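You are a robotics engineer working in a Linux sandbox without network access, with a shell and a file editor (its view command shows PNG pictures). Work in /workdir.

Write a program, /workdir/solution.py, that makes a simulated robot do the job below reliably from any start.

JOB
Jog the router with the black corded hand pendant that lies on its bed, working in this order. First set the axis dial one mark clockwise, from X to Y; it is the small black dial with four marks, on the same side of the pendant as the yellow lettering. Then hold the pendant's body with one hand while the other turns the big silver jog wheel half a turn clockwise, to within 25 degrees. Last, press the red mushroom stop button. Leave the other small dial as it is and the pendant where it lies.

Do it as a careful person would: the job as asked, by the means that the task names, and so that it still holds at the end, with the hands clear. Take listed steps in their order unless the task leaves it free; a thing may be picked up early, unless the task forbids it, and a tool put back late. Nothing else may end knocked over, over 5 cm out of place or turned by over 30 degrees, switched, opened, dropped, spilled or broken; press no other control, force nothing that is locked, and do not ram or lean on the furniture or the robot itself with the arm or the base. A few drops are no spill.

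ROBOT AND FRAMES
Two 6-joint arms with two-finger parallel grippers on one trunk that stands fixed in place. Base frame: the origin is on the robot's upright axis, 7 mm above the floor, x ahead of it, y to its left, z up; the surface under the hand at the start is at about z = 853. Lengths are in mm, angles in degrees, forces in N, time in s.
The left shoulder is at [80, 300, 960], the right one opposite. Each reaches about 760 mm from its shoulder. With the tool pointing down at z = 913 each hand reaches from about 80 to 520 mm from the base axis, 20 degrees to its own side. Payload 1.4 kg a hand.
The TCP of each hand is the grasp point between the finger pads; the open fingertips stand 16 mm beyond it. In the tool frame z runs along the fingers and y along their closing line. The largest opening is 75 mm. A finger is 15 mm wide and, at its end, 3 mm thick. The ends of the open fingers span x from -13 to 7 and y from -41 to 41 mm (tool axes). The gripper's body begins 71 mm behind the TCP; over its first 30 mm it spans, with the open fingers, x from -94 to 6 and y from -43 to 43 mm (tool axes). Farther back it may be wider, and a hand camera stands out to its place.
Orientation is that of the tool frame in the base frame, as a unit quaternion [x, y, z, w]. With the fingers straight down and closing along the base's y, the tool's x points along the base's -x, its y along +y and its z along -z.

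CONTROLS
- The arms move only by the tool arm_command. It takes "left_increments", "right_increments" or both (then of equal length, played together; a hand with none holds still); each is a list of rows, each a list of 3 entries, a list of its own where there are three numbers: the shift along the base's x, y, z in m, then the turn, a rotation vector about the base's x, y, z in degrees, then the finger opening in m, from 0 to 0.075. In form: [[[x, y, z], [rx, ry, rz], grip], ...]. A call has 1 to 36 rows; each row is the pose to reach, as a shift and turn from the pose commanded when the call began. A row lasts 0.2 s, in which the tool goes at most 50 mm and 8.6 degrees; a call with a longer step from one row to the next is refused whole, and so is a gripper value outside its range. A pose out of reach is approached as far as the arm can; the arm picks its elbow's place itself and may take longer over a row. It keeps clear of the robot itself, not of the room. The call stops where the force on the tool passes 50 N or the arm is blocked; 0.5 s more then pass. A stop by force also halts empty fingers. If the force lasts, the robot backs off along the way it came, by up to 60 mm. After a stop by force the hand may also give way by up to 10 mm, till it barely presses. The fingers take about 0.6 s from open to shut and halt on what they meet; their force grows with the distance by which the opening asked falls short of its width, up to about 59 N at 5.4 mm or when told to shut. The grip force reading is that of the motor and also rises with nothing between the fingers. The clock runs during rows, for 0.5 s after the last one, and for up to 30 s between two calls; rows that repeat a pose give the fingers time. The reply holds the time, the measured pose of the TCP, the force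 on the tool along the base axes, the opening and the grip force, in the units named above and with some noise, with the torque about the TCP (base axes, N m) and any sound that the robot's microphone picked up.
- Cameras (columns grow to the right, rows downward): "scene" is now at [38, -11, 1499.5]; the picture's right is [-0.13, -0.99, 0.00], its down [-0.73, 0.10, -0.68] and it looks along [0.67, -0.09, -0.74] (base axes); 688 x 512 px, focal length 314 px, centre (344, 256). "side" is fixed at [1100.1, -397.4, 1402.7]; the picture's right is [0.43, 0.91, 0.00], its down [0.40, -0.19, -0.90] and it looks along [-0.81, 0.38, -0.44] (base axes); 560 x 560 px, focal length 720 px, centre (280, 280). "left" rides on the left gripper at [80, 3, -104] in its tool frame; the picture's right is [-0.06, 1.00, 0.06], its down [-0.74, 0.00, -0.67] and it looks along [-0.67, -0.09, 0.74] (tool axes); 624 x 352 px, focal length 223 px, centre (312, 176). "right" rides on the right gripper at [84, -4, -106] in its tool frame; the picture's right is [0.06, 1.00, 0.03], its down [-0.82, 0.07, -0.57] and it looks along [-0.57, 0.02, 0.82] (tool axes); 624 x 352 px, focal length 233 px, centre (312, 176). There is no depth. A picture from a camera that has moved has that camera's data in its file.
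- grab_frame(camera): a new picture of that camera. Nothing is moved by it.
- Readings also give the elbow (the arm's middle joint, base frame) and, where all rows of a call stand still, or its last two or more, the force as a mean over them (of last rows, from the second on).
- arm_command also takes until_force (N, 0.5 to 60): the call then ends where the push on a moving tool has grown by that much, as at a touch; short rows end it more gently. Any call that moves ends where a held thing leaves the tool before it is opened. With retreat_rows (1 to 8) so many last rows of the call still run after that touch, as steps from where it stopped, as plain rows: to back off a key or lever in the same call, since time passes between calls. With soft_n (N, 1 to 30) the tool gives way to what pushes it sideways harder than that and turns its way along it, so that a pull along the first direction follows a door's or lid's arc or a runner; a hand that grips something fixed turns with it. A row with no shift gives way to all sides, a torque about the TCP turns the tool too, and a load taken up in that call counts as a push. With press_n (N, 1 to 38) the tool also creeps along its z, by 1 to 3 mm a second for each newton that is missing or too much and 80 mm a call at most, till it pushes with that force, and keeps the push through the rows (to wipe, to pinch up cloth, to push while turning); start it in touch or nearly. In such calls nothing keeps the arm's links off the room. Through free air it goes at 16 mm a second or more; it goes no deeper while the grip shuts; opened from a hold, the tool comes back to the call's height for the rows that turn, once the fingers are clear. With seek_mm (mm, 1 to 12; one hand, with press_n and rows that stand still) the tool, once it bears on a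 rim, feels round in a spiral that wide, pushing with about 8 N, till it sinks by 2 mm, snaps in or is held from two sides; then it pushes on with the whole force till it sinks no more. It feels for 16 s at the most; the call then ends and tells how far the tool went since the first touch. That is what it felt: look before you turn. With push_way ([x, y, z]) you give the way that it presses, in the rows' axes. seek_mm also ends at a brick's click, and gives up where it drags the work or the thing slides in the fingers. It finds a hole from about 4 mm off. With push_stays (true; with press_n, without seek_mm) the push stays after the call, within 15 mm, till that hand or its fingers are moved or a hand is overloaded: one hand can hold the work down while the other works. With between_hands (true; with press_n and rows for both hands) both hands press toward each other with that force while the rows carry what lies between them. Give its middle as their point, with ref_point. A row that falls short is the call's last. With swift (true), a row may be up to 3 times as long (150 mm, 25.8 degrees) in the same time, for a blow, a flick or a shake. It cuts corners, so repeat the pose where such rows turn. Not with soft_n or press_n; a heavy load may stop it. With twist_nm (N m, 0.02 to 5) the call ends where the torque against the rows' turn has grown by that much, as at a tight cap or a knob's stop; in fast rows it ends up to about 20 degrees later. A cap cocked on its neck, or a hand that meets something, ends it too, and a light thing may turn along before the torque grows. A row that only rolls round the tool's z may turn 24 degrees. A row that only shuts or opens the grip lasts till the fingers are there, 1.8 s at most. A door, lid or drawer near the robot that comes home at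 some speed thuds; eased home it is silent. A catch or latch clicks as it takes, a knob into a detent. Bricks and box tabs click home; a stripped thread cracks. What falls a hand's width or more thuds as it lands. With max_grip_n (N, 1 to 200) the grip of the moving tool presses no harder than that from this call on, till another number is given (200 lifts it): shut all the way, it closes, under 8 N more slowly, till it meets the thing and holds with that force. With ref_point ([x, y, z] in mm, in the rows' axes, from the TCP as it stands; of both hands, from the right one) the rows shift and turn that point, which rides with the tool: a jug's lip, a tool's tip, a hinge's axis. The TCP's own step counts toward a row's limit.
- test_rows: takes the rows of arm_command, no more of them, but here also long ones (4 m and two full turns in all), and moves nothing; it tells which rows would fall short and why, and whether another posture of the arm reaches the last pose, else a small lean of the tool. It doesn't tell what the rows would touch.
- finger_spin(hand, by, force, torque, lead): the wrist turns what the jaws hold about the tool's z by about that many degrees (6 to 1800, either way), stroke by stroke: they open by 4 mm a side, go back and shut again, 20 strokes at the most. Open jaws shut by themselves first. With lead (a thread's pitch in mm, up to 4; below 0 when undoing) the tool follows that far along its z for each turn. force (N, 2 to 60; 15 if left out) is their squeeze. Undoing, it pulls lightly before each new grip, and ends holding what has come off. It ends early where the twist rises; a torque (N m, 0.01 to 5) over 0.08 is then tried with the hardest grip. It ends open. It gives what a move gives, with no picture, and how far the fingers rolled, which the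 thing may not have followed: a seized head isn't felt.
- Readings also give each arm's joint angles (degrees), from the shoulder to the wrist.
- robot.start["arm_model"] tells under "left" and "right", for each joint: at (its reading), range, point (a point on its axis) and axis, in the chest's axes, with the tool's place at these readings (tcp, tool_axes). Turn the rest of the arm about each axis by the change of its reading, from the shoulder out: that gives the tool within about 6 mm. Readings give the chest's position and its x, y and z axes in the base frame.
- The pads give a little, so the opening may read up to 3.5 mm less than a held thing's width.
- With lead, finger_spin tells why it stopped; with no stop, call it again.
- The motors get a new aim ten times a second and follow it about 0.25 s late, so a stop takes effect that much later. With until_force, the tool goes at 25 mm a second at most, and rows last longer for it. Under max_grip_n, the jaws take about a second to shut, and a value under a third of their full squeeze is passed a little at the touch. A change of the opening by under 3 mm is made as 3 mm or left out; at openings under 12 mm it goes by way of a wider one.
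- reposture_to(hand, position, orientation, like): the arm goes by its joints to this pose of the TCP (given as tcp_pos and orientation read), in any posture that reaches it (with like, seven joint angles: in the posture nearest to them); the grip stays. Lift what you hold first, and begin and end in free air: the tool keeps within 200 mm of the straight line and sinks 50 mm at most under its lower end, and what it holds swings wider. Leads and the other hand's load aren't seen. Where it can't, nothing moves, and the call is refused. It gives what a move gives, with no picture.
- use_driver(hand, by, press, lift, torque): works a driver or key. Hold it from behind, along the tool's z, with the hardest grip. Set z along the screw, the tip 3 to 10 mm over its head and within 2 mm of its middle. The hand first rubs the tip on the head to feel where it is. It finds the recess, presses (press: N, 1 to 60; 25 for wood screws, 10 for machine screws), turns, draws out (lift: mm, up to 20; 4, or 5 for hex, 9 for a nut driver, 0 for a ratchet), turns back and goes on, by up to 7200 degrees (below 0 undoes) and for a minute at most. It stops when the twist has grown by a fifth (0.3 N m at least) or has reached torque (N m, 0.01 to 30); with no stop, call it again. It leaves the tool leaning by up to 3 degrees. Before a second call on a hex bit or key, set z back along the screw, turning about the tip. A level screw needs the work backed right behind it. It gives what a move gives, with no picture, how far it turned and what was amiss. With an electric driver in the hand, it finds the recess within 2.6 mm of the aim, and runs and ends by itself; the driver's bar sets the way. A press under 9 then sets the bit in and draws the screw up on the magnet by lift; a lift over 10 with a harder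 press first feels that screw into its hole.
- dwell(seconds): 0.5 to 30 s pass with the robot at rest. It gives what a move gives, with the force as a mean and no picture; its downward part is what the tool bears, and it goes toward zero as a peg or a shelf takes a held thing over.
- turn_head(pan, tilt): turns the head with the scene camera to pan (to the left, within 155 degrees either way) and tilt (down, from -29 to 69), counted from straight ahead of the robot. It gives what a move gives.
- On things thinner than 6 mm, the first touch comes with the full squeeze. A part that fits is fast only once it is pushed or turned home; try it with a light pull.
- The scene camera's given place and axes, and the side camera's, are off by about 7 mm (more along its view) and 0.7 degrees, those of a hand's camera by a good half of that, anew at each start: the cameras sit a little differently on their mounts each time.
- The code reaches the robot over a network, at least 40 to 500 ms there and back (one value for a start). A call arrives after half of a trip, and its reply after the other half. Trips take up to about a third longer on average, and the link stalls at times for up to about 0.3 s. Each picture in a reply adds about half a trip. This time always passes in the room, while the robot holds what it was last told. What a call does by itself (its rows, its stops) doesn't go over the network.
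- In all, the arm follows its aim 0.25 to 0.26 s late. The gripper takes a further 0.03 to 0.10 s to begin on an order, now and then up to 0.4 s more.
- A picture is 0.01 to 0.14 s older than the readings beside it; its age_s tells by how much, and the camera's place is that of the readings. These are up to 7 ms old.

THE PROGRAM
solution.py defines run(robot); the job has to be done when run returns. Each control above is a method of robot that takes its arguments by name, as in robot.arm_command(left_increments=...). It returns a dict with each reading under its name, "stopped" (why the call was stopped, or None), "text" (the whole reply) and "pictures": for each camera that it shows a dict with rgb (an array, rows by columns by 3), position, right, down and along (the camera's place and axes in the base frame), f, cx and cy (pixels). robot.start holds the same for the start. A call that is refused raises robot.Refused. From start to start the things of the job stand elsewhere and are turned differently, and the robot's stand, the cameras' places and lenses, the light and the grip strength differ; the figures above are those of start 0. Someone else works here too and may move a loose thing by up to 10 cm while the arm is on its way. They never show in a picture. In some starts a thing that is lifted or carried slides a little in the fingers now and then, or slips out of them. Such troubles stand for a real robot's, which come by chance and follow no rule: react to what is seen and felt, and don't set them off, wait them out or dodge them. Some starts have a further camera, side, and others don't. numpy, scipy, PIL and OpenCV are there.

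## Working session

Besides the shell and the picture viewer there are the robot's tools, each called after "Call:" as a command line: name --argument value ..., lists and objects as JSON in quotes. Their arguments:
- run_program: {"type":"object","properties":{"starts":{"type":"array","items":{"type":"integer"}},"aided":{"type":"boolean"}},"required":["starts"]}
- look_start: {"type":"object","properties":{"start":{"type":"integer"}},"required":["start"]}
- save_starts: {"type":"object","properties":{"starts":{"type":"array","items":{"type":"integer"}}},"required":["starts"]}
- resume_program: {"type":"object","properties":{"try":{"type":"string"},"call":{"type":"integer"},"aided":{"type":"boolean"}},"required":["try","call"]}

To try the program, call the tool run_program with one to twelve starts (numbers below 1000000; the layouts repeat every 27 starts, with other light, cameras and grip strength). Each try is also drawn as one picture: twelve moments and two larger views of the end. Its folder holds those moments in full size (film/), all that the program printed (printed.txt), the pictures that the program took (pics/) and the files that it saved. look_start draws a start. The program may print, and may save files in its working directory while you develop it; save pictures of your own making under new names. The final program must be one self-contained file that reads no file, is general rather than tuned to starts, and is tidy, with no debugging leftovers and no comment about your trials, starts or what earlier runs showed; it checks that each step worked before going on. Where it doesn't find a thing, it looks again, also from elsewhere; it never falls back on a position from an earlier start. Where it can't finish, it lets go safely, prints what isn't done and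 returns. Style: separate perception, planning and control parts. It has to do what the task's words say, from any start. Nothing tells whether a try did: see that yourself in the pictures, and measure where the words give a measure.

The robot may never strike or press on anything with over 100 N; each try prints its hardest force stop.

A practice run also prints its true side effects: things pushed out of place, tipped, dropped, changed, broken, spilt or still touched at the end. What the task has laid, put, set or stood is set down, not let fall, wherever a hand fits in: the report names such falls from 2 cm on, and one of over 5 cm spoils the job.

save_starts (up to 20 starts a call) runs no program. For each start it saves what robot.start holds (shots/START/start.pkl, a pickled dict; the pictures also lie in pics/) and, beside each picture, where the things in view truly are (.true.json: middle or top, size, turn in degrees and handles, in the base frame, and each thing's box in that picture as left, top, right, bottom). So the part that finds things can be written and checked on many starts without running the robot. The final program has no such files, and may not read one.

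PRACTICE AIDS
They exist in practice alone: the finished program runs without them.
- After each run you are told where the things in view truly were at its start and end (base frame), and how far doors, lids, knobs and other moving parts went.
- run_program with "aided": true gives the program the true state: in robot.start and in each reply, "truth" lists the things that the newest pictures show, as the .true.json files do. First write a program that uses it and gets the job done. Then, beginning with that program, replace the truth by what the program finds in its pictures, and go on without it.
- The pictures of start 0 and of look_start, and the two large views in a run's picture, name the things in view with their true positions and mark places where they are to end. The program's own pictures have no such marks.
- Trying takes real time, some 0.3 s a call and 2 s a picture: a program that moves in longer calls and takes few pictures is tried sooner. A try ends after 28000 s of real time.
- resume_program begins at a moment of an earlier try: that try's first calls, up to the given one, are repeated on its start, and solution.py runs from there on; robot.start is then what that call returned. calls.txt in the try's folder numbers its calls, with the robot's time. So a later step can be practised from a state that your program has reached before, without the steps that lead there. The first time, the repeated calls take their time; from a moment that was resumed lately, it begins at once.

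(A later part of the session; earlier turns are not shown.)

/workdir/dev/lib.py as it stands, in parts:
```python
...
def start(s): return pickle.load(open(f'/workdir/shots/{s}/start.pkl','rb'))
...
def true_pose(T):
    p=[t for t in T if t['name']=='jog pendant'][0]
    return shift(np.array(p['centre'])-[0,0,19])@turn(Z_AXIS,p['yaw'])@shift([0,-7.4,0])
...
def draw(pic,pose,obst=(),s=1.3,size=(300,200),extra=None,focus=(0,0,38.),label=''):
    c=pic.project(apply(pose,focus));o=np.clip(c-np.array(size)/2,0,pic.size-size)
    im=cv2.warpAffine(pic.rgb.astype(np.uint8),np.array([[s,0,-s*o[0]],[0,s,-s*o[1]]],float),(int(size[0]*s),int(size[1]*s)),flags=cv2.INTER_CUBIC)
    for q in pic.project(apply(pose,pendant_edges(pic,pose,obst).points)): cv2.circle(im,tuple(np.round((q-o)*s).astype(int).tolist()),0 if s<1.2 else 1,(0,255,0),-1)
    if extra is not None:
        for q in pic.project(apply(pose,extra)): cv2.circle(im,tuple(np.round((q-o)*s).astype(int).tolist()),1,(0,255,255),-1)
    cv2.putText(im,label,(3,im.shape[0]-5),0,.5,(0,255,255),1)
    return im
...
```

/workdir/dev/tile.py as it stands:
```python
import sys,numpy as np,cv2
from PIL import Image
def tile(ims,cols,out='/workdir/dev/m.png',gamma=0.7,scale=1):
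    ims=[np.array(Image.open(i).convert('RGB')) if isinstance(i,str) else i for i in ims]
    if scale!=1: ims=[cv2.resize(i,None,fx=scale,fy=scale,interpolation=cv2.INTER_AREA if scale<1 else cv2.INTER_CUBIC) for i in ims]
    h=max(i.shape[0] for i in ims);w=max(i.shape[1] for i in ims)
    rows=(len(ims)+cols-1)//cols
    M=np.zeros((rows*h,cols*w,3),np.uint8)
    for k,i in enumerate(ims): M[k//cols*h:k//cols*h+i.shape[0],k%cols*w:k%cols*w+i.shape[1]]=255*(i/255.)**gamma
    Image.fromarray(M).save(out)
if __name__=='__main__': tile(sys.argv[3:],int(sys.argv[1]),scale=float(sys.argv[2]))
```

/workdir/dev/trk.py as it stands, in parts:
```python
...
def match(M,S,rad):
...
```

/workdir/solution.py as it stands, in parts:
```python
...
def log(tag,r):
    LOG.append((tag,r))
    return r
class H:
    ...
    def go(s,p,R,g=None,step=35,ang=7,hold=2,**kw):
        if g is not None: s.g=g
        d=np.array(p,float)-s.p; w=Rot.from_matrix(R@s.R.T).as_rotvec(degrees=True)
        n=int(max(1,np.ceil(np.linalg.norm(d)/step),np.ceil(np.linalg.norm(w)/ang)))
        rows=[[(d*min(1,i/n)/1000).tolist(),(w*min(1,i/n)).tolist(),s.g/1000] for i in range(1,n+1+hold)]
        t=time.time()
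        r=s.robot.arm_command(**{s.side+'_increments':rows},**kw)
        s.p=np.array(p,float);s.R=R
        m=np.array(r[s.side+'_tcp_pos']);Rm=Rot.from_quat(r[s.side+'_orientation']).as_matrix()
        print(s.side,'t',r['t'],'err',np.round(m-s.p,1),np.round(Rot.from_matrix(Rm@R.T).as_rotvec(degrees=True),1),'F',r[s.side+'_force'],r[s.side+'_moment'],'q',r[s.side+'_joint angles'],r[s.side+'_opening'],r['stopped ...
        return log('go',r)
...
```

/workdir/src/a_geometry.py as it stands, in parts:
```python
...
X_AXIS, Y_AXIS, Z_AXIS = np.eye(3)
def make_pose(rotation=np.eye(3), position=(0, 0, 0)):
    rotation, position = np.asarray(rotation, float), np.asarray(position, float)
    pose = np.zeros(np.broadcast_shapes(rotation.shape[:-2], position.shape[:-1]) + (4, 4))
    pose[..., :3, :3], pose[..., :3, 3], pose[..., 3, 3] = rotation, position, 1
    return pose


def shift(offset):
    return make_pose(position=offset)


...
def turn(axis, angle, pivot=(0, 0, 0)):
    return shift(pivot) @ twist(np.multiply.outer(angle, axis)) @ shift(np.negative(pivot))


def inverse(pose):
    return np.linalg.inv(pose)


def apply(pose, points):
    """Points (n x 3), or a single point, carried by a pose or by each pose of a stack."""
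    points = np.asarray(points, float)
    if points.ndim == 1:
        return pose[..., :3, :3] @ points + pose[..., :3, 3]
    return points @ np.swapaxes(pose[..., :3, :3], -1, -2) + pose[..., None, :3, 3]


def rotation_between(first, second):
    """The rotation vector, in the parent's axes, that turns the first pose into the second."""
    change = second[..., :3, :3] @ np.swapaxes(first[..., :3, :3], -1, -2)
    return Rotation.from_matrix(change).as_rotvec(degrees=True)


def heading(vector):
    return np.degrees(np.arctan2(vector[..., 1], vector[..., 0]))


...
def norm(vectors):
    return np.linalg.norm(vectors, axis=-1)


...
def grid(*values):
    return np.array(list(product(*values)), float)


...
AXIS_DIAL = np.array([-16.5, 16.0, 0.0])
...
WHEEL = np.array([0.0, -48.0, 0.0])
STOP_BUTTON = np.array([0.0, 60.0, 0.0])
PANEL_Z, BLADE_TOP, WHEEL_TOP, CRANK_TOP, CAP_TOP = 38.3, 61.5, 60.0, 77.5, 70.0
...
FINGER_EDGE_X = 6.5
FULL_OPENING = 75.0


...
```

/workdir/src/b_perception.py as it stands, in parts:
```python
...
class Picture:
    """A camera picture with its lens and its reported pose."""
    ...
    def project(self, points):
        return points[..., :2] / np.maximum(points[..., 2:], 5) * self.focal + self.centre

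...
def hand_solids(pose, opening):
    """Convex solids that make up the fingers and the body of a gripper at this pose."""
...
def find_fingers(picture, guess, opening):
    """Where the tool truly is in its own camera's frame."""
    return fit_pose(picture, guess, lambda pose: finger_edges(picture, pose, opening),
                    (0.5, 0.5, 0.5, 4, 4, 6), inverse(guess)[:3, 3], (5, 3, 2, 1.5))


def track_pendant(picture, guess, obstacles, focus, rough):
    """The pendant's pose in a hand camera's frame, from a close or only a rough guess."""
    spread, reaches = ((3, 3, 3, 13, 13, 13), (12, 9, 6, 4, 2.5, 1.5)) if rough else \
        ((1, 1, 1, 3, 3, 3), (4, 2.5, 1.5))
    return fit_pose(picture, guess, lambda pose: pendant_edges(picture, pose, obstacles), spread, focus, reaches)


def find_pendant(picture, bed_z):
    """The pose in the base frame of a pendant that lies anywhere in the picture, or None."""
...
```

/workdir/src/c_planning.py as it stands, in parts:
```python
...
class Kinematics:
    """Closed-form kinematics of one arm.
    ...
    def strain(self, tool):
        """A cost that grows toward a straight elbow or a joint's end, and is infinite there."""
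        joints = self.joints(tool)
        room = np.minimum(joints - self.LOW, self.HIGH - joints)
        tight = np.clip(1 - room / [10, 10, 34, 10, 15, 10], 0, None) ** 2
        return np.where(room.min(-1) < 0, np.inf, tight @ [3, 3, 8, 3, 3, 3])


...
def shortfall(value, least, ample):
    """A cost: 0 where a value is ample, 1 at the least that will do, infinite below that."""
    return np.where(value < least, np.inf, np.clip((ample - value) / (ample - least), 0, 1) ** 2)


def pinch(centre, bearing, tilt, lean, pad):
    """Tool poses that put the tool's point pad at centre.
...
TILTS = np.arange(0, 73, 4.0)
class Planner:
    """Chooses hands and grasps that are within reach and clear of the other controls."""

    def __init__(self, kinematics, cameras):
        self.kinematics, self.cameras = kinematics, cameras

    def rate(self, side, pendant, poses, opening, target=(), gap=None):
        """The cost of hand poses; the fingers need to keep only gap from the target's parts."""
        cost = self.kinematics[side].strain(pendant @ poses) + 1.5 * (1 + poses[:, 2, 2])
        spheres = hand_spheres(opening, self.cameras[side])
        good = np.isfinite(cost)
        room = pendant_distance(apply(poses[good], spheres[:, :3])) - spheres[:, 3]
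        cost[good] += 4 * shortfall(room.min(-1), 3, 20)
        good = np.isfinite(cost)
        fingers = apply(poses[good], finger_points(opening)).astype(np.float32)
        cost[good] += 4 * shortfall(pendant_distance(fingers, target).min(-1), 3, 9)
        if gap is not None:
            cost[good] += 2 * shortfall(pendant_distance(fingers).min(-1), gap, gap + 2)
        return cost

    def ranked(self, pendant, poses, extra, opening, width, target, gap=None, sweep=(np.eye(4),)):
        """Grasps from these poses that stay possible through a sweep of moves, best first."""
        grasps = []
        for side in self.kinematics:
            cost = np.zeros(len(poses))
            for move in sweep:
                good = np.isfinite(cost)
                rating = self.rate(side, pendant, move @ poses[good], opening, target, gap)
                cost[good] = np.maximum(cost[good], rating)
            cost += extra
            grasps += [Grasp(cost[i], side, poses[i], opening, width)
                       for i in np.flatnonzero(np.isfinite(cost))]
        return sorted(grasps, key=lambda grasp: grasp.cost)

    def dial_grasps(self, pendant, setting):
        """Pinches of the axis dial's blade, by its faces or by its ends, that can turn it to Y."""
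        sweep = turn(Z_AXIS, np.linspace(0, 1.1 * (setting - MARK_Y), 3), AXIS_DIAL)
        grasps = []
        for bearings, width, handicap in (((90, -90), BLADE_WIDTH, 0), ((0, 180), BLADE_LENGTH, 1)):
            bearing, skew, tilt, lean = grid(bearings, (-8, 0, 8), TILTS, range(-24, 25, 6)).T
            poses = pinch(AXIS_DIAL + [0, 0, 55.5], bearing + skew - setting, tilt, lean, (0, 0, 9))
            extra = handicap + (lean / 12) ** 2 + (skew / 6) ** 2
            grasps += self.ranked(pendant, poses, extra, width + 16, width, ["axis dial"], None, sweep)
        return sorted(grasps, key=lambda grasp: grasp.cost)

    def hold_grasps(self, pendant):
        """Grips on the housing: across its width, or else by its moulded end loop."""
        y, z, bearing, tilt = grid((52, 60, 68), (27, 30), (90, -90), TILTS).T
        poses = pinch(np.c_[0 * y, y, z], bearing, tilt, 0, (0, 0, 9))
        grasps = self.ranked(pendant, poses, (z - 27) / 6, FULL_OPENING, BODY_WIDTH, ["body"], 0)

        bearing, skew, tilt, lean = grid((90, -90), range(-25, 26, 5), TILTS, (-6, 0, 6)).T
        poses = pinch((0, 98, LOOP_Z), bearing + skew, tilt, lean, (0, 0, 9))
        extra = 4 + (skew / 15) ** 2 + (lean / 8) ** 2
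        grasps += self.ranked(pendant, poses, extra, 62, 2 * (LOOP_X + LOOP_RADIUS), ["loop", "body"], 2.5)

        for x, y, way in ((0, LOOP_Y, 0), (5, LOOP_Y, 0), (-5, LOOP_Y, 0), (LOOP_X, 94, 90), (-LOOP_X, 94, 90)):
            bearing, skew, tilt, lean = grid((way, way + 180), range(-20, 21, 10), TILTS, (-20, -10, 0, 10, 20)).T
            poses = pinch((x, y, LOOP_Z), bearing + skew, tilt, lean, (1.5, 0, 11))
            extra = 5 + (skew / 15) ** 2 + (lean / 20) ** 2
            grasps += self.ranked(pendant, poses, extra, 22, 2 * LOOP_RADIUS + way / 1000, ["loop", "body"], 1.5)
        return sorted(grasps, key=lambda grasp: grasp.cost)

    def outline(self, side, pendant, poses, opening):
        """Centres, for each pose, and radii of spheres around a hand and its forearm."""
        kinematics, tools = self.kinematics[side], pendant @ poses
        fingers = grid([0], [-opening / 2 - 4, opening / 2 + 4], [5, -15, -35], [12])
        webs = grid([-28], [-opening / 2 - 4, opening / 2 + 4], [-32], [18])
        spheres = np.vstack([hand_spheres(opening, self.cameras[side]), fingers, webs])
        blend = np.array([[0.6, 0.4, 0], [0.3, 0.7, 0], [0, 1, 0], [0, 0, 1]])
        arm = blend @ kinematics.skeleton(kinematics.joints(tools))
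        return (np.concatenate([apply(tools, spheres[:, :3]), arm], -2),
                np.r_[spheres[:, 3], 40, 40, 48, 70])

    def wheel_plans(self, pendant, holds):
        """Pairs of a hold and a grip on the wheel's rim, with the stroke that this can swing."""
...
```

```bash
cd /workdir && df -h . | tail -1 && python3 - <<'E'
import re
s=open('src/c_planning.py').read()
s=s.replace('''    """Chooses hands and grasps that are within reach and clear of the other controls."""

    def __init__(self, kinematics, cameras):
        self.kinematics, self.cameras = kinematics, cameras
''','''    """Chooses hands and grasps that are within reach and clear of the other controls.

    For each side it has the arm's kinematics, the camera's pose in the tool frame and the
    pendant's pose as that arm's readings would have it.
    """

    def __init__(self, kinematics, cameras, pendants):
        self.kinematics, self.cameras, self.pendants = kinematics, cameras, pendants
''')
s=s.replace('side, pendant, ','side, ').replace('(self, pendant, ','(self, ').replace('(self, pendant)','(self)').replace('ranked(pendant, ','ranked(')
s=s.replace('pendant @ poses','self.pendants[side] @ poses').replace('self.cameras[side])','self.cameras[side][:3, 3])')
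s=s.replace('''    def dial_grasps(''','''    def viewpoint(self, side, focus, distance, headroom):
        """A pose from which a hand's camera looks down at a point as steeply as it can."""
        kinematics, camera, pendant = self.kinematics[side], self.cameras[side], self.pendants[side]
        bearing = heading(focus - apply(inverse(pendant), kinematics.origin))
        tilt, slope, scale = grid(TILTS, range(20, 61, 4), (1, 1.15, 1.3, 1.5, 1.8)).T
        rays = apply(turn(Z_AXIS, bearing) @ turn(Y_AXIS, slope), X_AXIS)
        poses = pinch(focus - rays * (scale * distance)[:, None], bearing, tilt, 0, camera[:3, 3])
        seen = apply(inverse(poses @ camera), focus)
        cost = (kinematics.strain(pendant @ poses) + 6 * np.log(scale) - slope / 10
                + 2 * shortfall(-np.abs(seen[:, 1] / seen[:, 2]), -0.55, -0.25)
                + shortfall(apply(poses, FINGERTIP)[:, 2] - CRANK_TOP, headroom, headroom + 5))
        return poses[cost.argmin()] if np.isfinite(cost.min()) else None

    def dial_grasps(''')
s=s.replace('''    def outline(''','''    def stop_pushes(self):
        """Poses with the shut fingertips on the middle of the stop button's cap."""
        bearing, tilt = grid(range(0, 360, 10), TILTS).T
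        poses = pinch(STOP_BUTTON + [0, 0, CAP_TOP + TIP_RADIUS], bearing, tilt, 0, TIP_CORNER)
        return self.ranked(poses, 0, 0, 0, ["stop"], None, shift(grid([0], [0], (-5, 25))))

    def outline(''')
s=s.replace(' + way / 1000','')
open('src/c_planning.py','w').write(s)
s=open('src/a_geometry.py').read()
s=s.replace('''FULL_OPENING = 75.0
''','''FINGERTIP, TIP_CORNER, TIP_RADIUS = (3.0, 0.0, 16.0), (2.9, 0.0, 12.4), 3.6
FULL_OPENING = 75.0
''')
open('src/a_geometry.py','w').write(s)
E
cat > src/d_control.py <<'E'
# ======================================================================================
# Control
# ======================================================================================


class Setback(Exception):
    """A step did not work; it may be tried again after a fresh look."""


def eased(count):
    """Fractions of a move that begins and ends gently."""
    return (1 - np.cos(np.linspace(0, np.pi, int(count) + 2)[1:])) / 2


class Arm:
    """One arm with its gripper and camera.

    Its readings are off by an amount that changes slowly with the posture, so the arm keeps its
    own idea of where the pendant lies: the pose that agrees with its readings and its camera.
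    """
    # How far friction makes each joint trail its aim.
    SLACK = np.array([0.15, 0.65, 0.5, 0.2, 0.35, 0.3])

    def __init__(self, robot, side):
        self.robot, self.side = robot, side
        self.kinematics = Kinematics(robot.start, side)
        self.trail, self.opening, self.pendant = np.zeros(6), FULL_OPENING, None
        self.read(robot.start)
        self.rest_pose = shift([0, 0, 130]) @ turn(Y_AXIS, -15, self.pose[:3, 3]) @ self.pose
        picture = Picture(robot.start["pictures"][side])
        self.mount = find_fingers(picture, inverse(picture.pose) @ self.pose, self.width).pose

    def read(self, reply):
        own = {key[len(self.side) + 1:]: value for key, value in reply.items() if key.startswith(self.side)}
        self.pose = make_pose(Rotation.from_quat(own["orientation"]).as_matrix(), own["tcp_pos"])
        self.joints = self.kinematics.joints(self.pose)
        self.width, self.force = own["opening"], np.array(own.get("mean force", own["force"]))

    def follow(self, path, **options):
        """Moves through joint angles, aiming each joint ahead by its slack; returns the reply."""
        tool = self.kinematics.tool
        aims = [self.joints + self.trail]
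        for joints, step in zip(path, np.diff([self.joints, *path], axis=0)):
            self.trail = np.clip(self.trail + 12 * step, -self.SLACK, self.SLACK)
            before, after = tool(aims[-1]), tool(joints + self.trail)
            parts = max(norm((after - before)[:3, 3]) / 45, norm(rotation_between(before, after)) / 8)
            aims.extend(np.linspace(aims[-1], joints + self.trail, int(parts) + 2)[1:])
        poses = tool(np.array(aims + aims[-1:]))
        for first in range(0, len(poses) - 1, 36):
            rows = [[((pose - poses[first])[:3, 3] / 1000).tolist(), rotation_between(poses[first], pose).tolist(),
                     self.opening / 1000] for pose in poses[first + 1:first + 37]]
            reply = self.robot.arm_command(**{self.side + "_increments": rows}, **options)
            self.read(reply)
            if reply["stopped"]:
                self.trail = np.zeros(6)
                break
        return reply

    def travel(self, pose):
        """Goes to a pose through free air, evenly in all joints."""
        if not np.isfinite(self.kinematics.strain(pose)):
            raise Setback(f"the {self.side} arm cannot reach that far")
        size = max(norm((pose - self.pose)[:3, 3]) / 22, norm(rotation_between(self.pose, pose)) / 4)
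        self.follow(self.joints + np.outer(eased(size + 1), self.kinematics.joints(pose) - self.joints))

    def nudge(self, offset, pace=5, **options):
        """Shifts the fingertips a short way with the elbow still, which keeps the move exact."""
        moving, joints = np.eye(6)[[0, 1, 3]], self.joints
        goal = apply(self.pose, FINGERTIP) + offset
        for _ in range(3):
            tip = apply(self.kinematics.tool(joints), FINGERTIP)
            slopes = apply(self.kinematics.tool(joints + 0.1 * moving), FINGERTIP) - tip
            joints = joints + 0.1 * np.linalg.solve(slopes.T, goal - tip) @ moving
        return self.follow(self.joints + np.outer(eased(norm(offset) / pace), joints - self.joints), **options)

    def miss(self, pose):
        """The way from the fingertips to where they are at this pose in the pendant's frame."""
        return apply(self.pendant @ pose, FINGERTIP) - apply(self.pose, FINGERTIP)

    def settle(self, pose, tolerance=(1, 1, 1.5)):
        for _ in range(5):
            if (np.abs(self.miss(pose)) < tolerance).all():
                break
            self.nudge(self.miss(pose))
            trace("settle", self.side, self.miss(pose))

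    def above(self, pose, height):
        """The pose, in the pendant's frame, that the shoulder alone raises this one to."""
        joints = self.kinematics.joints(self.pendant @ pose)
        lever = norm((self.pendant @ pose)[:2, 3] - self.kinematics.origin[:2])
        return inverse(self.pendant) @ self.kinematics.tool(joints - np.eye(6)[1] * np.degrees(height / lever))

    def swing(self, centre, angle):
        """Turns the hand clockwise about an upright axis of the pendant."""
        moves = turn(self.pendant[:3, 2], -angle * eased(abs(angle) / 3), apply(self.pendant, centre))
        goal = inverse(self.pendant) @ moves[-1] @ self.pose
        reply = self.follow(self.kinematics.joints(moves @ self.pose))
        trace("swing", angle, self.miss(goal), rotation_between(self.pose, self.pendant @ goal))
        return reply

    def set_jaws(self, opening, force=200):
        self.opening = opening
        return self.follow([self.joints] * 4, max_grip_n=force)

    def picture(self):
        return Picture(self.robot.grab_frame(camera=self.side)["pictures"][self.side])

    def look(self, obstacles=(), focus=(0, 0, 55)):
        """Finds the pendant in a new picture."""
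        picture = self.picture()
        guess = self.mount @ inverse(self.pose) @ self.pendant
        solids = hand_solids(self.mount, self.width) + [apply(guess, solid) for solid in obstacles]
        for rough in (False, True):
            fit = track_pendant(picture, guess, solids, focus, rough)
            trace("look", self.side, rough, fit.support * 100, fit.count, fit.doubt,
                  self.pendant[:3, :3] @ (apply(inverse(guess) @ fit.pose, focus) - focus),
                  rotation_between(np.eye(4), inverse(guess) @ fit.pose), fit=fit.pose, solids=solids, mount=self.mount)
            if fit.support > 0.62 and fit.count > 80 and fit.doubt < 1.2:
                self.pendant = self.pose @ inverse(self.mount) @ fit.pose
                return True
        return False


E
cat > dev/z_log.py <<'E'


# ---- development only ----
import pickle as _pickle, traceback as _tb
_LOG = []
def trace(*a, **k):
    def f(x):
        if isinstance(x, (float, np.floating)): return '%.1f' % x
        if isinstance(x, np.ndarray): return '[' + ' '.join('%.1f' % v for v in x.ravel()) + ']'
        return str(x)
    _LOG.append(('trace', k, ' '.join(map(f, a))))
def _slim(r):
    r = dict(r)
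    r['pictures'] = {c: {k: v for k, v in p.items() if k != 'rgb'} for c, p in r.get('pictures', {}).items()}
    return r
class _Spy:
    def __init__(s, robot):
        s.robot = robot; s.start = robot.start; _LOG.append(('start', {}, _slim(robot.start)))
    def __getattr__(s, name):
        def call(**k):
            r = getattr(s.robot, name)(**k); _LOG.append((name, k, _slim(r))); return r
        return call
_run = run
def run(robot):
    try: _run(_Spy(robot))
    except Exception: print(_tb.format_exc()[-700:]); trace(_tb.format_exc()[-700:])
    finally: _pickle.dump(_LOG, open('log.pkl', 'wb'))
E
cat > dev/build.py <<'E'
import glob,sys,ast
# build.py dev [extra files] | final
mode=sys.argv[1];files=sorted(glob.glob('/workdir/src/[a-z]_*.py'))
src='\n\n\n'.join(open(f).read().strip('\n') for f in files+sys.argv[2:])+'\n'
if mode=='dev': src+=open('/workdir/dev/z_log.py').read()
else:
    lines=src.split('\n');drop=set()
    for n in ast.walk(ast.parse(src)):
        if isinstance(n,ast.Expr) and isinstance(n.value,ast.Call) and getattr(n.value.func,'id','')=='trace': drop|=set(range(n.lineno-1,n.end_lineno))
    src='\n'.join(l for i,l in enumerate(lines) if i not in drop)
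compile(src,'s','exec');open('/workdir/solution.py','w').write(src);print(mode,src.count('\n'),'lines')
E
cat > dev/x1.py <<'E'
def run(robot):
    arms={h:Arm(robot,h) for h in('left','right')}
    P=find_pendant(Picture(robot.start['pictures']['scene']),857)
    for a in arms.values(): a.pendant=P; a.travel(a.rest_pose)
    def planner(): return Planner({h:a.kinematics for h,a in arms.items()},{h:inverse(a.mount) for h,a in arms.items()},{h:a.pendant for h,a in arms.items()})
    def view(a,focus,d,room,obst=()):
        a.travel(a.pendant@planner().viewpoint(a.side,np.array(focus,float),d,room));a.look(obst)
    for a in arms.values():
        view(a,(0,0,40),220,35);a.travel(a.rest_pose)
    def side():
        if 'side' in robot.start['pictures']: robot.grab_frame(camera='side')
    def reach(g,obst=()):
        a=arms[g.side];a.opening=g.opening
        trace('REACH',g.side,g.width,g.cost,np.degrees(np.arccos(-g.pose[2,2])),a.kinematics.joints(a.pendant@g.pose))
        h=CRANK_TOP+12-apply(g.pose,FINGERTIP)[2]
        a.travel(a.pendant@a.above(g.pose,h+25));trace('miss',a.miss(a.above(g.pose,h+25)));a.look(obst)
        a.travel(a.pendant@a.above(g.pose,h));trace('miss',a.miss(a.above(g.pose,h)));a.look(obst)
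        a.settle(a.above(g.pose,20));a.look(obst);a.settle(a.above(g.pose,16),(1,1,5))
        a.settle(g.pose);a.look(obst);side()
        return a
    def leave(a):
        a.nudge(np.array([0,0,1.])*25);a.travel(a.pendant@a.above(inverse(a.pendant)@a.pose,50))
    g=planner().dial_grasps(-15)[0];a=reach(g)
    a.set_jaws(0,12);a.look();a.swing(AXIS_DIAL,15);a.look();a.swing(AXIS_DIAL,17);a.look();a.set_jaws(g.opening);a.look();leave(a);a.opening=75
    view(a,AXIS_DIAL+[0,0,60],150,15);a.travel(a.rest_pose)
    pl=planner();hold,grip,stroke=pl.wheel_plans(pl.hold_grasps())[0]
    b=reach(hold);b.set_jaws(0,25);b.look();obst=hand_solids(inverse(b.pendant)@b.pose,b.width)
    a=reach(grip,obst)
    for i in range(3):
        a.set_jaws(0,12);a.look(obst);a.swing(WHEEL,stroke);a.look(obst);side();a.set_jaws(grip.opening)
        if i<2: a.swing(WHEEL,-stroke);a.look(obst);a.settle(grip.pose)
    leave(a);a.look(obst);a.travel(a.rest_pose)
    b.set_jaws(hold.opening);leave(b);b.look();b.travel(b.rest_pose)
    g=planner().stop_pushes()[0];a=reach(g._replace(pose=shift([0,0,3])@g.pose))
    for i in range(6):
        r=a.nudge(np.array([0,0,-6.]));trace('press',a.miss(g.pose),a.force);a.look()
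    leave(a);a.look();a.travel(a.rest_pose)
E
cat >> dev/lib.py <<'E'
import os,re
from PIL import Image
def trace(*a,**k): pass
def load(run,rgb=True):
    d=sorted(glob.glob(f'/workdir/runs/*{run}'))[-1];L=pickle.load(open(d+'/log.pkl','rb'))
    if rgb:
        files={c:sorted(glob.glob(f'{d}/pics/*_{c}.png'),key=lambda f:int(os.path.basename(f).split('_')[0])) for c in('left','right','scene','side')}
        for n,k,r in L:
            if n!='trace':
                for c,p in r['pictures'].items(): p['file']=files[c].pop(0)
    return L
def pict(p): return Picture(dict(p,rgb=np.array(Image.open(p['file']).convert('RGB'))))
def state(T):
    t={x['name']:x for x in T};g=lambda n,k:t.get(n,{}).get(k)
    return (g('jog pendant','centre'),g('jog pendant','yaw'),g('jog pendant','tilt'),g('axis selector dial','now'),g('step selector dial','now'),g('jog wheel','now'),g('emergency stop button','now'))
E
cat > dev/show.py <<'E'
from lib import *
# show.py RUN [regex] [from to]
L=load(sys.argv[1],False);pat=sys.argv[2] if len(sys.argv)>2 else '.';lo,hi=(map(int,sys.argv[3:5]) if len(sys.argv)>3 else (0,9999));i=-1;last=None;known=None
for n,k,r in L:
    out=None
    if n=='trace': out='  '+r
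    else:
        i+=1
        if n=='arm_command':
            h='left' if 'left_increments' in k else 'right'
            odd=[l for l in r['text'].split('\n') if not re.match(r'(t:|left_|right_|chest|head|truth|(left|right) joints allow)',l)]
            out=f"cmd {h[0]} t{r['t']} n{len(k[h+'_increments'])} F{np.round(r.get(h+'_mean force',r[h+'_force'])).astype(int)} Mz{r[h+'_moment'][2]} w{r[h+'_opening']} g{r[h+'_grasp_force']} "+('ODD '+' '.join(odd)[:200] if odd else '')
        elif r.get('truth') and r['pictures']:
            s=state(r['truth'])
            if s!=last: out='TRUE '+str(s).replace('.0','')
            last=s
    if out and lo<=i<=hi and re.search(pat,out): print(i,out)
E
python3 dev/build.py dev dev/x1.py
```

```text
/dev/vda        252G  1.8G   80G   3% /
dev 869 lines
```

Call:
run_program --starts '[2]' --aided true

```text
start 2: the program ran to its end; ended at 201 s after 129 calls; force stops 0; side effects: none; picture: runs/006_start2/film.png
truly, at the start (base frame, mm): axis selector dial middle [496.0, 76.0, 901.0], turned to -15.0 degrees (shut -45.0, open 45.0); jog pendant middle [514.0, 76.0, 871.0], turned 27.0 degrees; jog wheel middle [539.0, 27.0, 901.0], turned to 0.0 degrees (shut 0.0, open 360.0); emergency stop button middle [491.0, 123.0, 909.0], slid to 0.0 (shut 0.0, open 4.0); pendant cord middle [529.0, 201.0, 813.0]; step selector dial middle [525.0, 91.0, 901.0], turned to 0.0 degrees (shut -35.0, open 35.0); brass setting block middle [710.0, 288.0, 861.0], turned -84.0 degrees; wooden clamp knob middle [782.0, 136.0, 914.0], turned to -128.0 degrees (shut -180.0, open 1800.0); seat slat middle [776.0, -494.0, 857.0], turned 14.0 degrees; computer mouse middle [737.0, 13.0, 869.0], turned -7.0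 degrees; wooden clamp arm middle [808.0, 136.0, 869.0], turned to 0.0 degrees (shut 0.0, open 80.0)
truly, at the end (base frame, mm): axis selector dial middle [497.0, 76.0, 901.0], turned to 15.0 degrees (shut -45.0, open 45.0); jog pendant middle [515.0, 75.0, 871.0], turned 25.0 degrees; jog wheel middle [539.0, 25.0, 901.0], turned to 86.3 degrees (shut 0.0, open 360.0); emergency stop button middle [493.0, 123.0, 905.0], slid to 4.5 (shut 0.0, open 4.0); pendant cord middle [530.0, 201.0, 813.0]; step selector dial middle [527.0, 90.0, 901.0], turned to 0.0 degrees (shut -35.0, open 35.0); brass setting block middle [710.0, 288.0, 861.0], turned -84.0 degrees; wooden clamp knob middle [782.0, 136.0, 914.0], turned to -128.0 degrees (shut -180.0, open 1800.0)
truly, parts that move: axis selector dial turns from -45 (shut) to 45 (open) degrees: -15 at the start, -15 to 15.6 on the way, 15 at the end; jog wheel turns from 0 (shut) to 360 (open) degrees: 0 at the start, -0.1 to 86.3 on the way, 86.3 at the end; emergency stop button slides from 0 (shut) to 4 (open) mm: 0 at the start, 0 to 4.5 on the way, 4.5 at the end; step selector dial turns from -35 (shut) to 35 (open) degrees: 0 at the start, 0 to 0 on the way, 0 at the end; wooden clamp knob turns from -180 (shut) to 1800 (open) degrees: -128 at the start, -128 to -128 on the way, -128 at the end; wooden clamp arm turns from 0 (shut) to 80 (open) degrees: 0 at the start, 0 to 0 on the way, 0 at the end; primary mouse button slides from 0 (shut) to 2 (open) mm: -0 at the start, -0 to -0 on the way, -0 at the end; secondary mouse button slides from 0 (shut) to 2 (open) mm: -0 at the start, -0 to -0 on the way, -0 at the end
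```

```bash
cd /workdir/dev && python3 show.py 006_start2 'ODD|TRUE|^  '
```

```text
0 TRUE ([514, 76, 871], 27, 0, -15, 0, 0, 0)
4   look left False 83.9 235 0.4 [9.8 -9.4 -1.4] [-3.2 -0.4 4.1]
7   look right False 86.1 263 0.4 [12.3 8.0 4.5] [0.8 -2.8 -0.6]
8   REACH left 7.0 0.2 24.0 [-26.4 35.6 58.8 60.0 9.3 17.4]
9   miss [-4.2 0.5 -1.2]
10   look left False 68.7 183 0.5 [-3.1 0.6 1.4] [0.4 -1.2 -0.5]
11   miss [3.7 -1.1 1.6]
12   look left False 68.7 208 0.3 [0.3 1.1 -0.9] [-0.3 0.9 0.3]
13   settle left [1.0 -1.7 0.4]
14   settle left [1.1 0.3 0.2]
15   settle left [-0.7 -0.4 0.8]
16   look left False 70.7 212 0.3 [1.0 2.6 -1.0] [0.0 0.3 0.2]
17   settle left [-0.7 0.6 -1.7]
18   settle left [-0.7 -0.7 -0.1]
19   look left False 69.9 205 0.3 [0.3 1.1 -0.2] [-0.1 0.7 0.1]
22   look left False 69.5 213 0.3 [-0.2 0.0 -0.2] [0.1 -0.1 0.1]
23   swing 15 [0.5 -0.9 -0.6] [-0.1 -0.5 -0.7]
24 TRUE ([515, 76, 871], 26, 0, -13.8, -0, -0, 0)
24   look left False 68.8 236 0.3 [0.1 0.3 0.7] [-0.1 -0.4 -0.5]
25 cmd l t44.0 n7 F[-6  3  0] Mz0.09 w8.6 g16.1 ODD heard: click
25   swing 17 [0.3 -0.1 -3.0] [0.1 -0.1 -0.0]
26 TRUE ([515, 75, 871], 25, 0, 15.5, -0, -0, 0)
26   look left False 71.6 241 0.2 [-0.6 -2.0 -0.9] [0.5 0.4 -1.2]
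28   look left False 66.9 243 0.3 [0.1 0.6 0.5] [-0.4 0.3 0.0]
32   look left False 74.4 213 0.3 [0.4 -5.6 0.6] [-0.5 -1.3 -0.4]
33   REACH left 71.0 0.4 44.0 [-15.7 24.5 90.9 27.6 32.2 36.3]
34   miss [-0.4 -0.9 2.3]
35   look left False 73.9 203 0.4 [-1.0 3.4 4.2] [0.7 1.5 -0.7]
36   miss [-0.3 1.8 -3.2]
37   look left False 77.7 212 0.3 [1.3 3.0 -0.7] [0.1 0.0 0.2]
38   settle left [0.1 0.3 -1.2]
39   look left False 60.2 147 0.7 [0.5 2.9 0.4] [-0.6 -0.0 0.3]
39   look left True 66.1 152 0.6 [-0.3 3.6 1.6] [-1.3 0.3 -0.2]
40   settle left [-0.1 0.1 0.7]
41   settle left [-0.7 -0.6 -1.9]
42   settle left [0.7 1.4 0.3]
43   settle left [-0.2 -0.0 -0.0]
44   look left False 56.6 115 1.1 [1.1 -2.0 -1.5] [0.7 -0.1 -0.1]
44   look left True 58.5 119 1.4 [1.4 -2.4 -2.5] [1.5 -0.2 -0.0]
47   look left False 52.9 109 1.1 [0.9 -1.9 -1.4] [0.6 -0.2 -0.1]
47   look left True 55.1 113 1.5 [1.0 -2.5 -2.7] [1.5 -0.2 -0.2]
47   REACH right 46.4 3.8 60.0 [22.8 48.9 48.9 44.0 -53.2 -48.1]
48   miss [-0.2 2.2 0.0]
49 TRUE ([515, 75, 871], 25, 0, 15.4, 0, 0, 0)
49   look right False 68.4 81 0.5 [-1.6 -1.3 -7.7] [-0.9 0.3 -0.9]
50   miss [0.8 0.6 -2.1]
51 TRUE ([515, 75, 871], 25, 0, 15.3, 0, 0, 0)
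51   look right False 72.5 161 0.4 [-0.4 -0.8 0.9] [0.2 2.3 -0.1]
52   settle right [-0.3 0.7 3.0]
53   settle right [1.5 0.1 2.8]
54   settle right [0.2 0.3 0.7]
55   look right False 49.9 109 0.4 [0.5 1.2 0.3] [-0.2 -0.8 -0.4]
55   look right True 53.5 118 0.8 [0.9 0.2 2.5] [1.4 -1.1 -0.8]
56   settle right [-1.0 -0.8 -3.7]
57   settle right [1.5 1.7 4.2]
58   settle right [-1.1 -1.3 1.0]
59   settle right [1.2 1.2 2.4]
60   settle right [-1.4 -1.4 -2.0]
61 TRUE ([515, 75, 871], 25, 0, 15.2, 0, 0.1, 0)
61   look right False 47.3 84 1.0 [-0.6 0.5 1.1] [-0.1 -0.6 0.2]
61   look right True 47.9 85 1.4 [-0.7 0.4 1.2] [0.1 -0.6 0.2]
64 TRUE ([516, 75, 871], 25, 0, 15.2, 0, 0.3, 0)
64   look right False 49.9 86 1.0 [0.5 0.9 0.9] [-0.0 -0.7 0.3]
64   look right True 50.1 88 1.3 [1.8 1.8 1.0] [0.3 -1.2 -1.1]
65   swing 30 [0.7 -1.4 -5.4] [-0.4 -0.2 -0.3]
66 TRUE ([516, 75, 871], 25, 0, 15.2, 0, 29.1, 0)
66   look right False 65.6 99 0.4 [1.4 2.6 6.3] [0.8 -1.0 -0.7]
69   swing -30 [-1.5 -1.7 0.0] [-0.0 1.1 -0.5]
70 TRUE ([516, 75, 871], 25, 0, 15.1, 0, 29.1, 0)
70   look right False 53.9 109 0.7 [1.8 -3.0 -6.0] [-0.3 -0.4 -0.8]
70   look right True 42.5 89 1.1 [-0.3 -3.5 -7.8] [-1.9 0.7 1.4]
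71   settle right [-1.0 -0.4 -2.0]
72   settle right [0.2 0.2 -0.9]
74   look right False 47.3 82 0.9 [-0.0 -3.8 -5.5] [-0.5 0.3 0.7]
74   look right True 52.6 82 1.0 [-0.1 -3.2 -6.6] [-1.3 0.4 0.7]
75   swing 30 [-0.3 -2.6 -5.8] [-1.1 0.5 -0.8]
76 TRUE ([516, 75, 871], 25, 0, 15.1, 0, 57.7, 0)
76   look right False 59.2 102 0.3 [-0.6 0.1 -0.1] [0.2 0.2 0.2]
76   look right True 59.2 102 0.3 [-0.6 0.1 -0.1] [0.2 0.2 0.2]
79   swing -30 [0.6 0.2 4.3] [0.6 -0.3 0.5]
80   look right False 40.9 78 0.9 [0.3 -3.8 -6.2] [-0.5 0.5 0.6]
80   look right True 44.5 83 0.6 [0.1 -3.2 -7.5] [-1.4 0.6 0.7]
82 TRUE ([515, 75, 871], 25, 0, 15.1, 0, 57.6, 0)
82   look right False 46.9 78 1.0 [-0.2 -4.0 -5.6] [-0.5 0.4 0.6]
82   look right True 48.1 81 1.3 [-0.3 -3.9 -6.1] [-0.9 0.5 0.6]
83   swing 30 [-0.3 -2.3 -5.7] [-1.1 0.4 -1.1]
84 TRUE ([515, 75, 871], 25, 0, 15, 0, 85.9, 0)
84   look right False 65.1 107 0.3 [-1.0 -0.4 -0.2] [0.2 0.2 0.1]
89 TRUE ([515, 75, 871], 25, 0, 15, 0, 86.3, 0)
89   look right False 70.0 132 0.4 [-0.3 -1.0 2.0] [-0.4 -0.1 -0.5]
94   look left False 80.6 210 0.4 [0.9 -2.9 -0.8] [1.4 -0.5 0.4]
95   REACH left 0 0.1 20.0 [-21.8 33.2 55.2 69.9 2.5 0.5]
96   miss [-0.5 -1.1 1.9]
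97   look left False 79.8 225 0.4 [3.9 -5.9 -2.7] [-0.3 -0.9 0.5]
98   miss [2.5 -0.4 0.4]
99   look left False 78.6 234 0.4 [-0.6 1.5 -0.8] [0.0 -0.4 0.1]
100   settle left [-0.0 -0.7 2.1]
101   settle left [0.5 0.8 2.0]
102   settle left [-1.6 -1.0 -1.2]
103   settle left [1.4 -0.0 1.1]
104   settle left [0.9 -0.7 0.7]
105   look left False 77.6 230 0.4 [0.6 0.7 1.1] [-0.1 -0.0 0.1]
106   settle left [-0.0 -0.6 -1.6]
107   settle left [-0.2 1.7 -2.3]
108   settle left [1.0 -1.3 2.1]
109   settle left [-0.8 1.5 -1.1]
110   settle left [1.3 -1.1 -0.1]
111   settle left [-2.1 2.2 -0.5]
112   look left False 79.4 240 0.3 [-0.7 -0.0 -1.5] [0.2 -0.1 0.1]
114   press [-2.7 1.7 -1.6] [0.3 0.2 2.2]
115 TRUE ([515, 75, 871], 25, 0, 15, 0, 86.3, 0.3)
115   look left False 81.7 248 0.3 [0.3 0.3 -0.2] [-0.3 -0.1 -0.0]
116   press [-2.4 2.2 -1.8] [-2.2 0.6 3.2]
117   look left False 81.2 249 0.3 [-0.1 -0.2 -0.3] [-0.0 -0.1 -0.0]
118 cmd l t187.0 n3 F[ 3 -1  6] Mz-0.01 w0.0 g40.5 ODD heard: click
118   press [-2.9 1.5 2.4] [2.8 -0.8 5.6]
119 TRUE ([515, 75, 871], 25, 0, 15, 0, 86.3, 4.5)
119   look left False 62.0 201 0.4 [0.1 0.7 -0.4] [-0.1 0.2 -0.0]
120   press [-2.6 2.5 2.6] [-7.1 2.7 4.0]
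121   look left False 64.7 205 0.4 [-0.2 -0.3 -1.0] [-0.0 -0.1 -0.1]
122   press [-2.7 2.3 2.0] [-7.0 1.8 4.9]
123   look left False 62.7 199 0.4 [0.0 -0.2 -0.7] [0.0 -0.2 0.0]
124   press [-2.8 2.6 1.7] [-4.7 2.1 8.5]
125   look left False 62.1 201 0.4 [0.2 -0.5 -0.5] [-0.0 -0.1 0.0]
128   look left False 62.1 190 0.5 [1.2 -0.7 3.8] [-0.6 -0.1 -0.1]
```

```bash
cd /workdir && cat dev/tile.py; ls runs/006_start2/pics/*.png | xargs -n1 basename | tr '\n' ' '
```

```text
import sys,numpy as np,cv2
from PIL import Image
def tile(ims,cols,out='/workdir/dev/m.png',gamma=0.7,scale=1):
    ims=[np.array(Image.open(i).convert('RGB')) if isinstance(i,str) else i for i in ims]
    if scale!=1: ims=[cv2.resize(i,None,fx=scale,fy=scale,interpolation=cv2.INTER_AREA if scale<1 else cv2.INTER_CUBIC) for i in ims]
    h=max(i.shape[0] for i in ims);w=max(i.shape[1] for i in ims)
    rows=(len(ims)+cols-1)//cols
    M=np.zeros((rows*h,cols*w,3),np.uint8)
    for k,i in enumerate(ims): M[k//cols*h:k//cols*h+i.shape[0],k%cols*w:k%cols*w+i.shape[1]]=255*(i/255.)**gamma
    Image.fromarray(M).save(out)
if __name__=='__main__': tile(sys.argv[3:],int(sys.argv[1]),scale=float(sys.argv[2]))
000_left.png 000_right.png 000_scene.png 000_side.png 005_left.png 009_right.png 013_left.png 016_left.png 020_left.png 024_left.png 025_side.png 027_left.png 030_left.png 033_left.png 035_left.png 041_left.png 045_left.png 047_left.png 050_left.png 056_left.png 057_side.png 059_left.png 062_right.png 064_right.png 069_right.png 076_right.png 077_side.png 080_right.png 082_right.png 083_side.png 087_right.png 092_right.png 095_right.png 096_side.png 099_right.png 102_right.png 104_right.png 105_side.png 110_right.png 116_left.png 120_left.png 122_left.png 129_left.png 137_left.png 138_side.png 140_left.png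 142_left.png 144_left.png 146_left.png 149_left.png 151_left.png 154_left.png 
```

```bash
cd /workdir/dev && cat > pics.py <<'E'
from lib import *
# pics.py RUN cols scale W H call...   (draws the last fit of each picture)
L=load(sys.argv[1]);cols=int(sys.argv[2]);s=float(sys.argv[3]);size=(int(sys.argv[4]),int(sys.argv[5]));want=[int(x) for x in sys.argv[6:]];i=-1;P={}
for n,k,r in L:
    if n=='trace':
        if 'fit' in k and i in P: P[i][1]=k
    else:
        i+=1
        if r.get('truth') and any(t['name']=='jog pendant' for t in r['truth']): TP=true_pose(r['truth'])
        if r['pictures']: P[i]=[list(r['pictures'].values())[0],None,globals().get('TP')]
ims=[]
for i in want:
    p,k,TP=P[abs(i)];pic=pict(p)
    if k and i>0: ims.append(draw(pic,k['fit'],k['solids'],s,size,extra=np.vstack([apply(inverse(k['fit']),x) for x in k['solids'][1:]]),label=str(i)))
    else:
        z=1 if k else 3
        c=pic.project(apply(k['fit'] if k else inverse(pic.pose)@TP,(0,0,45)));sz=np.array(size)/z;o=np.clip(c-sz/2,0,pic.size-sz);S=s*z
        ims.append(cv2.warpAffine(pic.rgb.astype(np.uint8),np.array([[S,0,-S*o[0]],[0,S,-S*o[1]]],float),(int(size[0]*s),int(size[1]*s)),flags=cv2.INTER_CUBIC))
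        cv2.putText(ims[-1],str(i),(3,12),0,.45,(0,255,255),1)
tile(ims,cols)
E
python3 pics.py 006_start2 4 1.2 340 240 19 20 -26 -32 44 45 -47 -51 61 62 -66 -89 112 113 -119 -128
```

```text
(no output)
```

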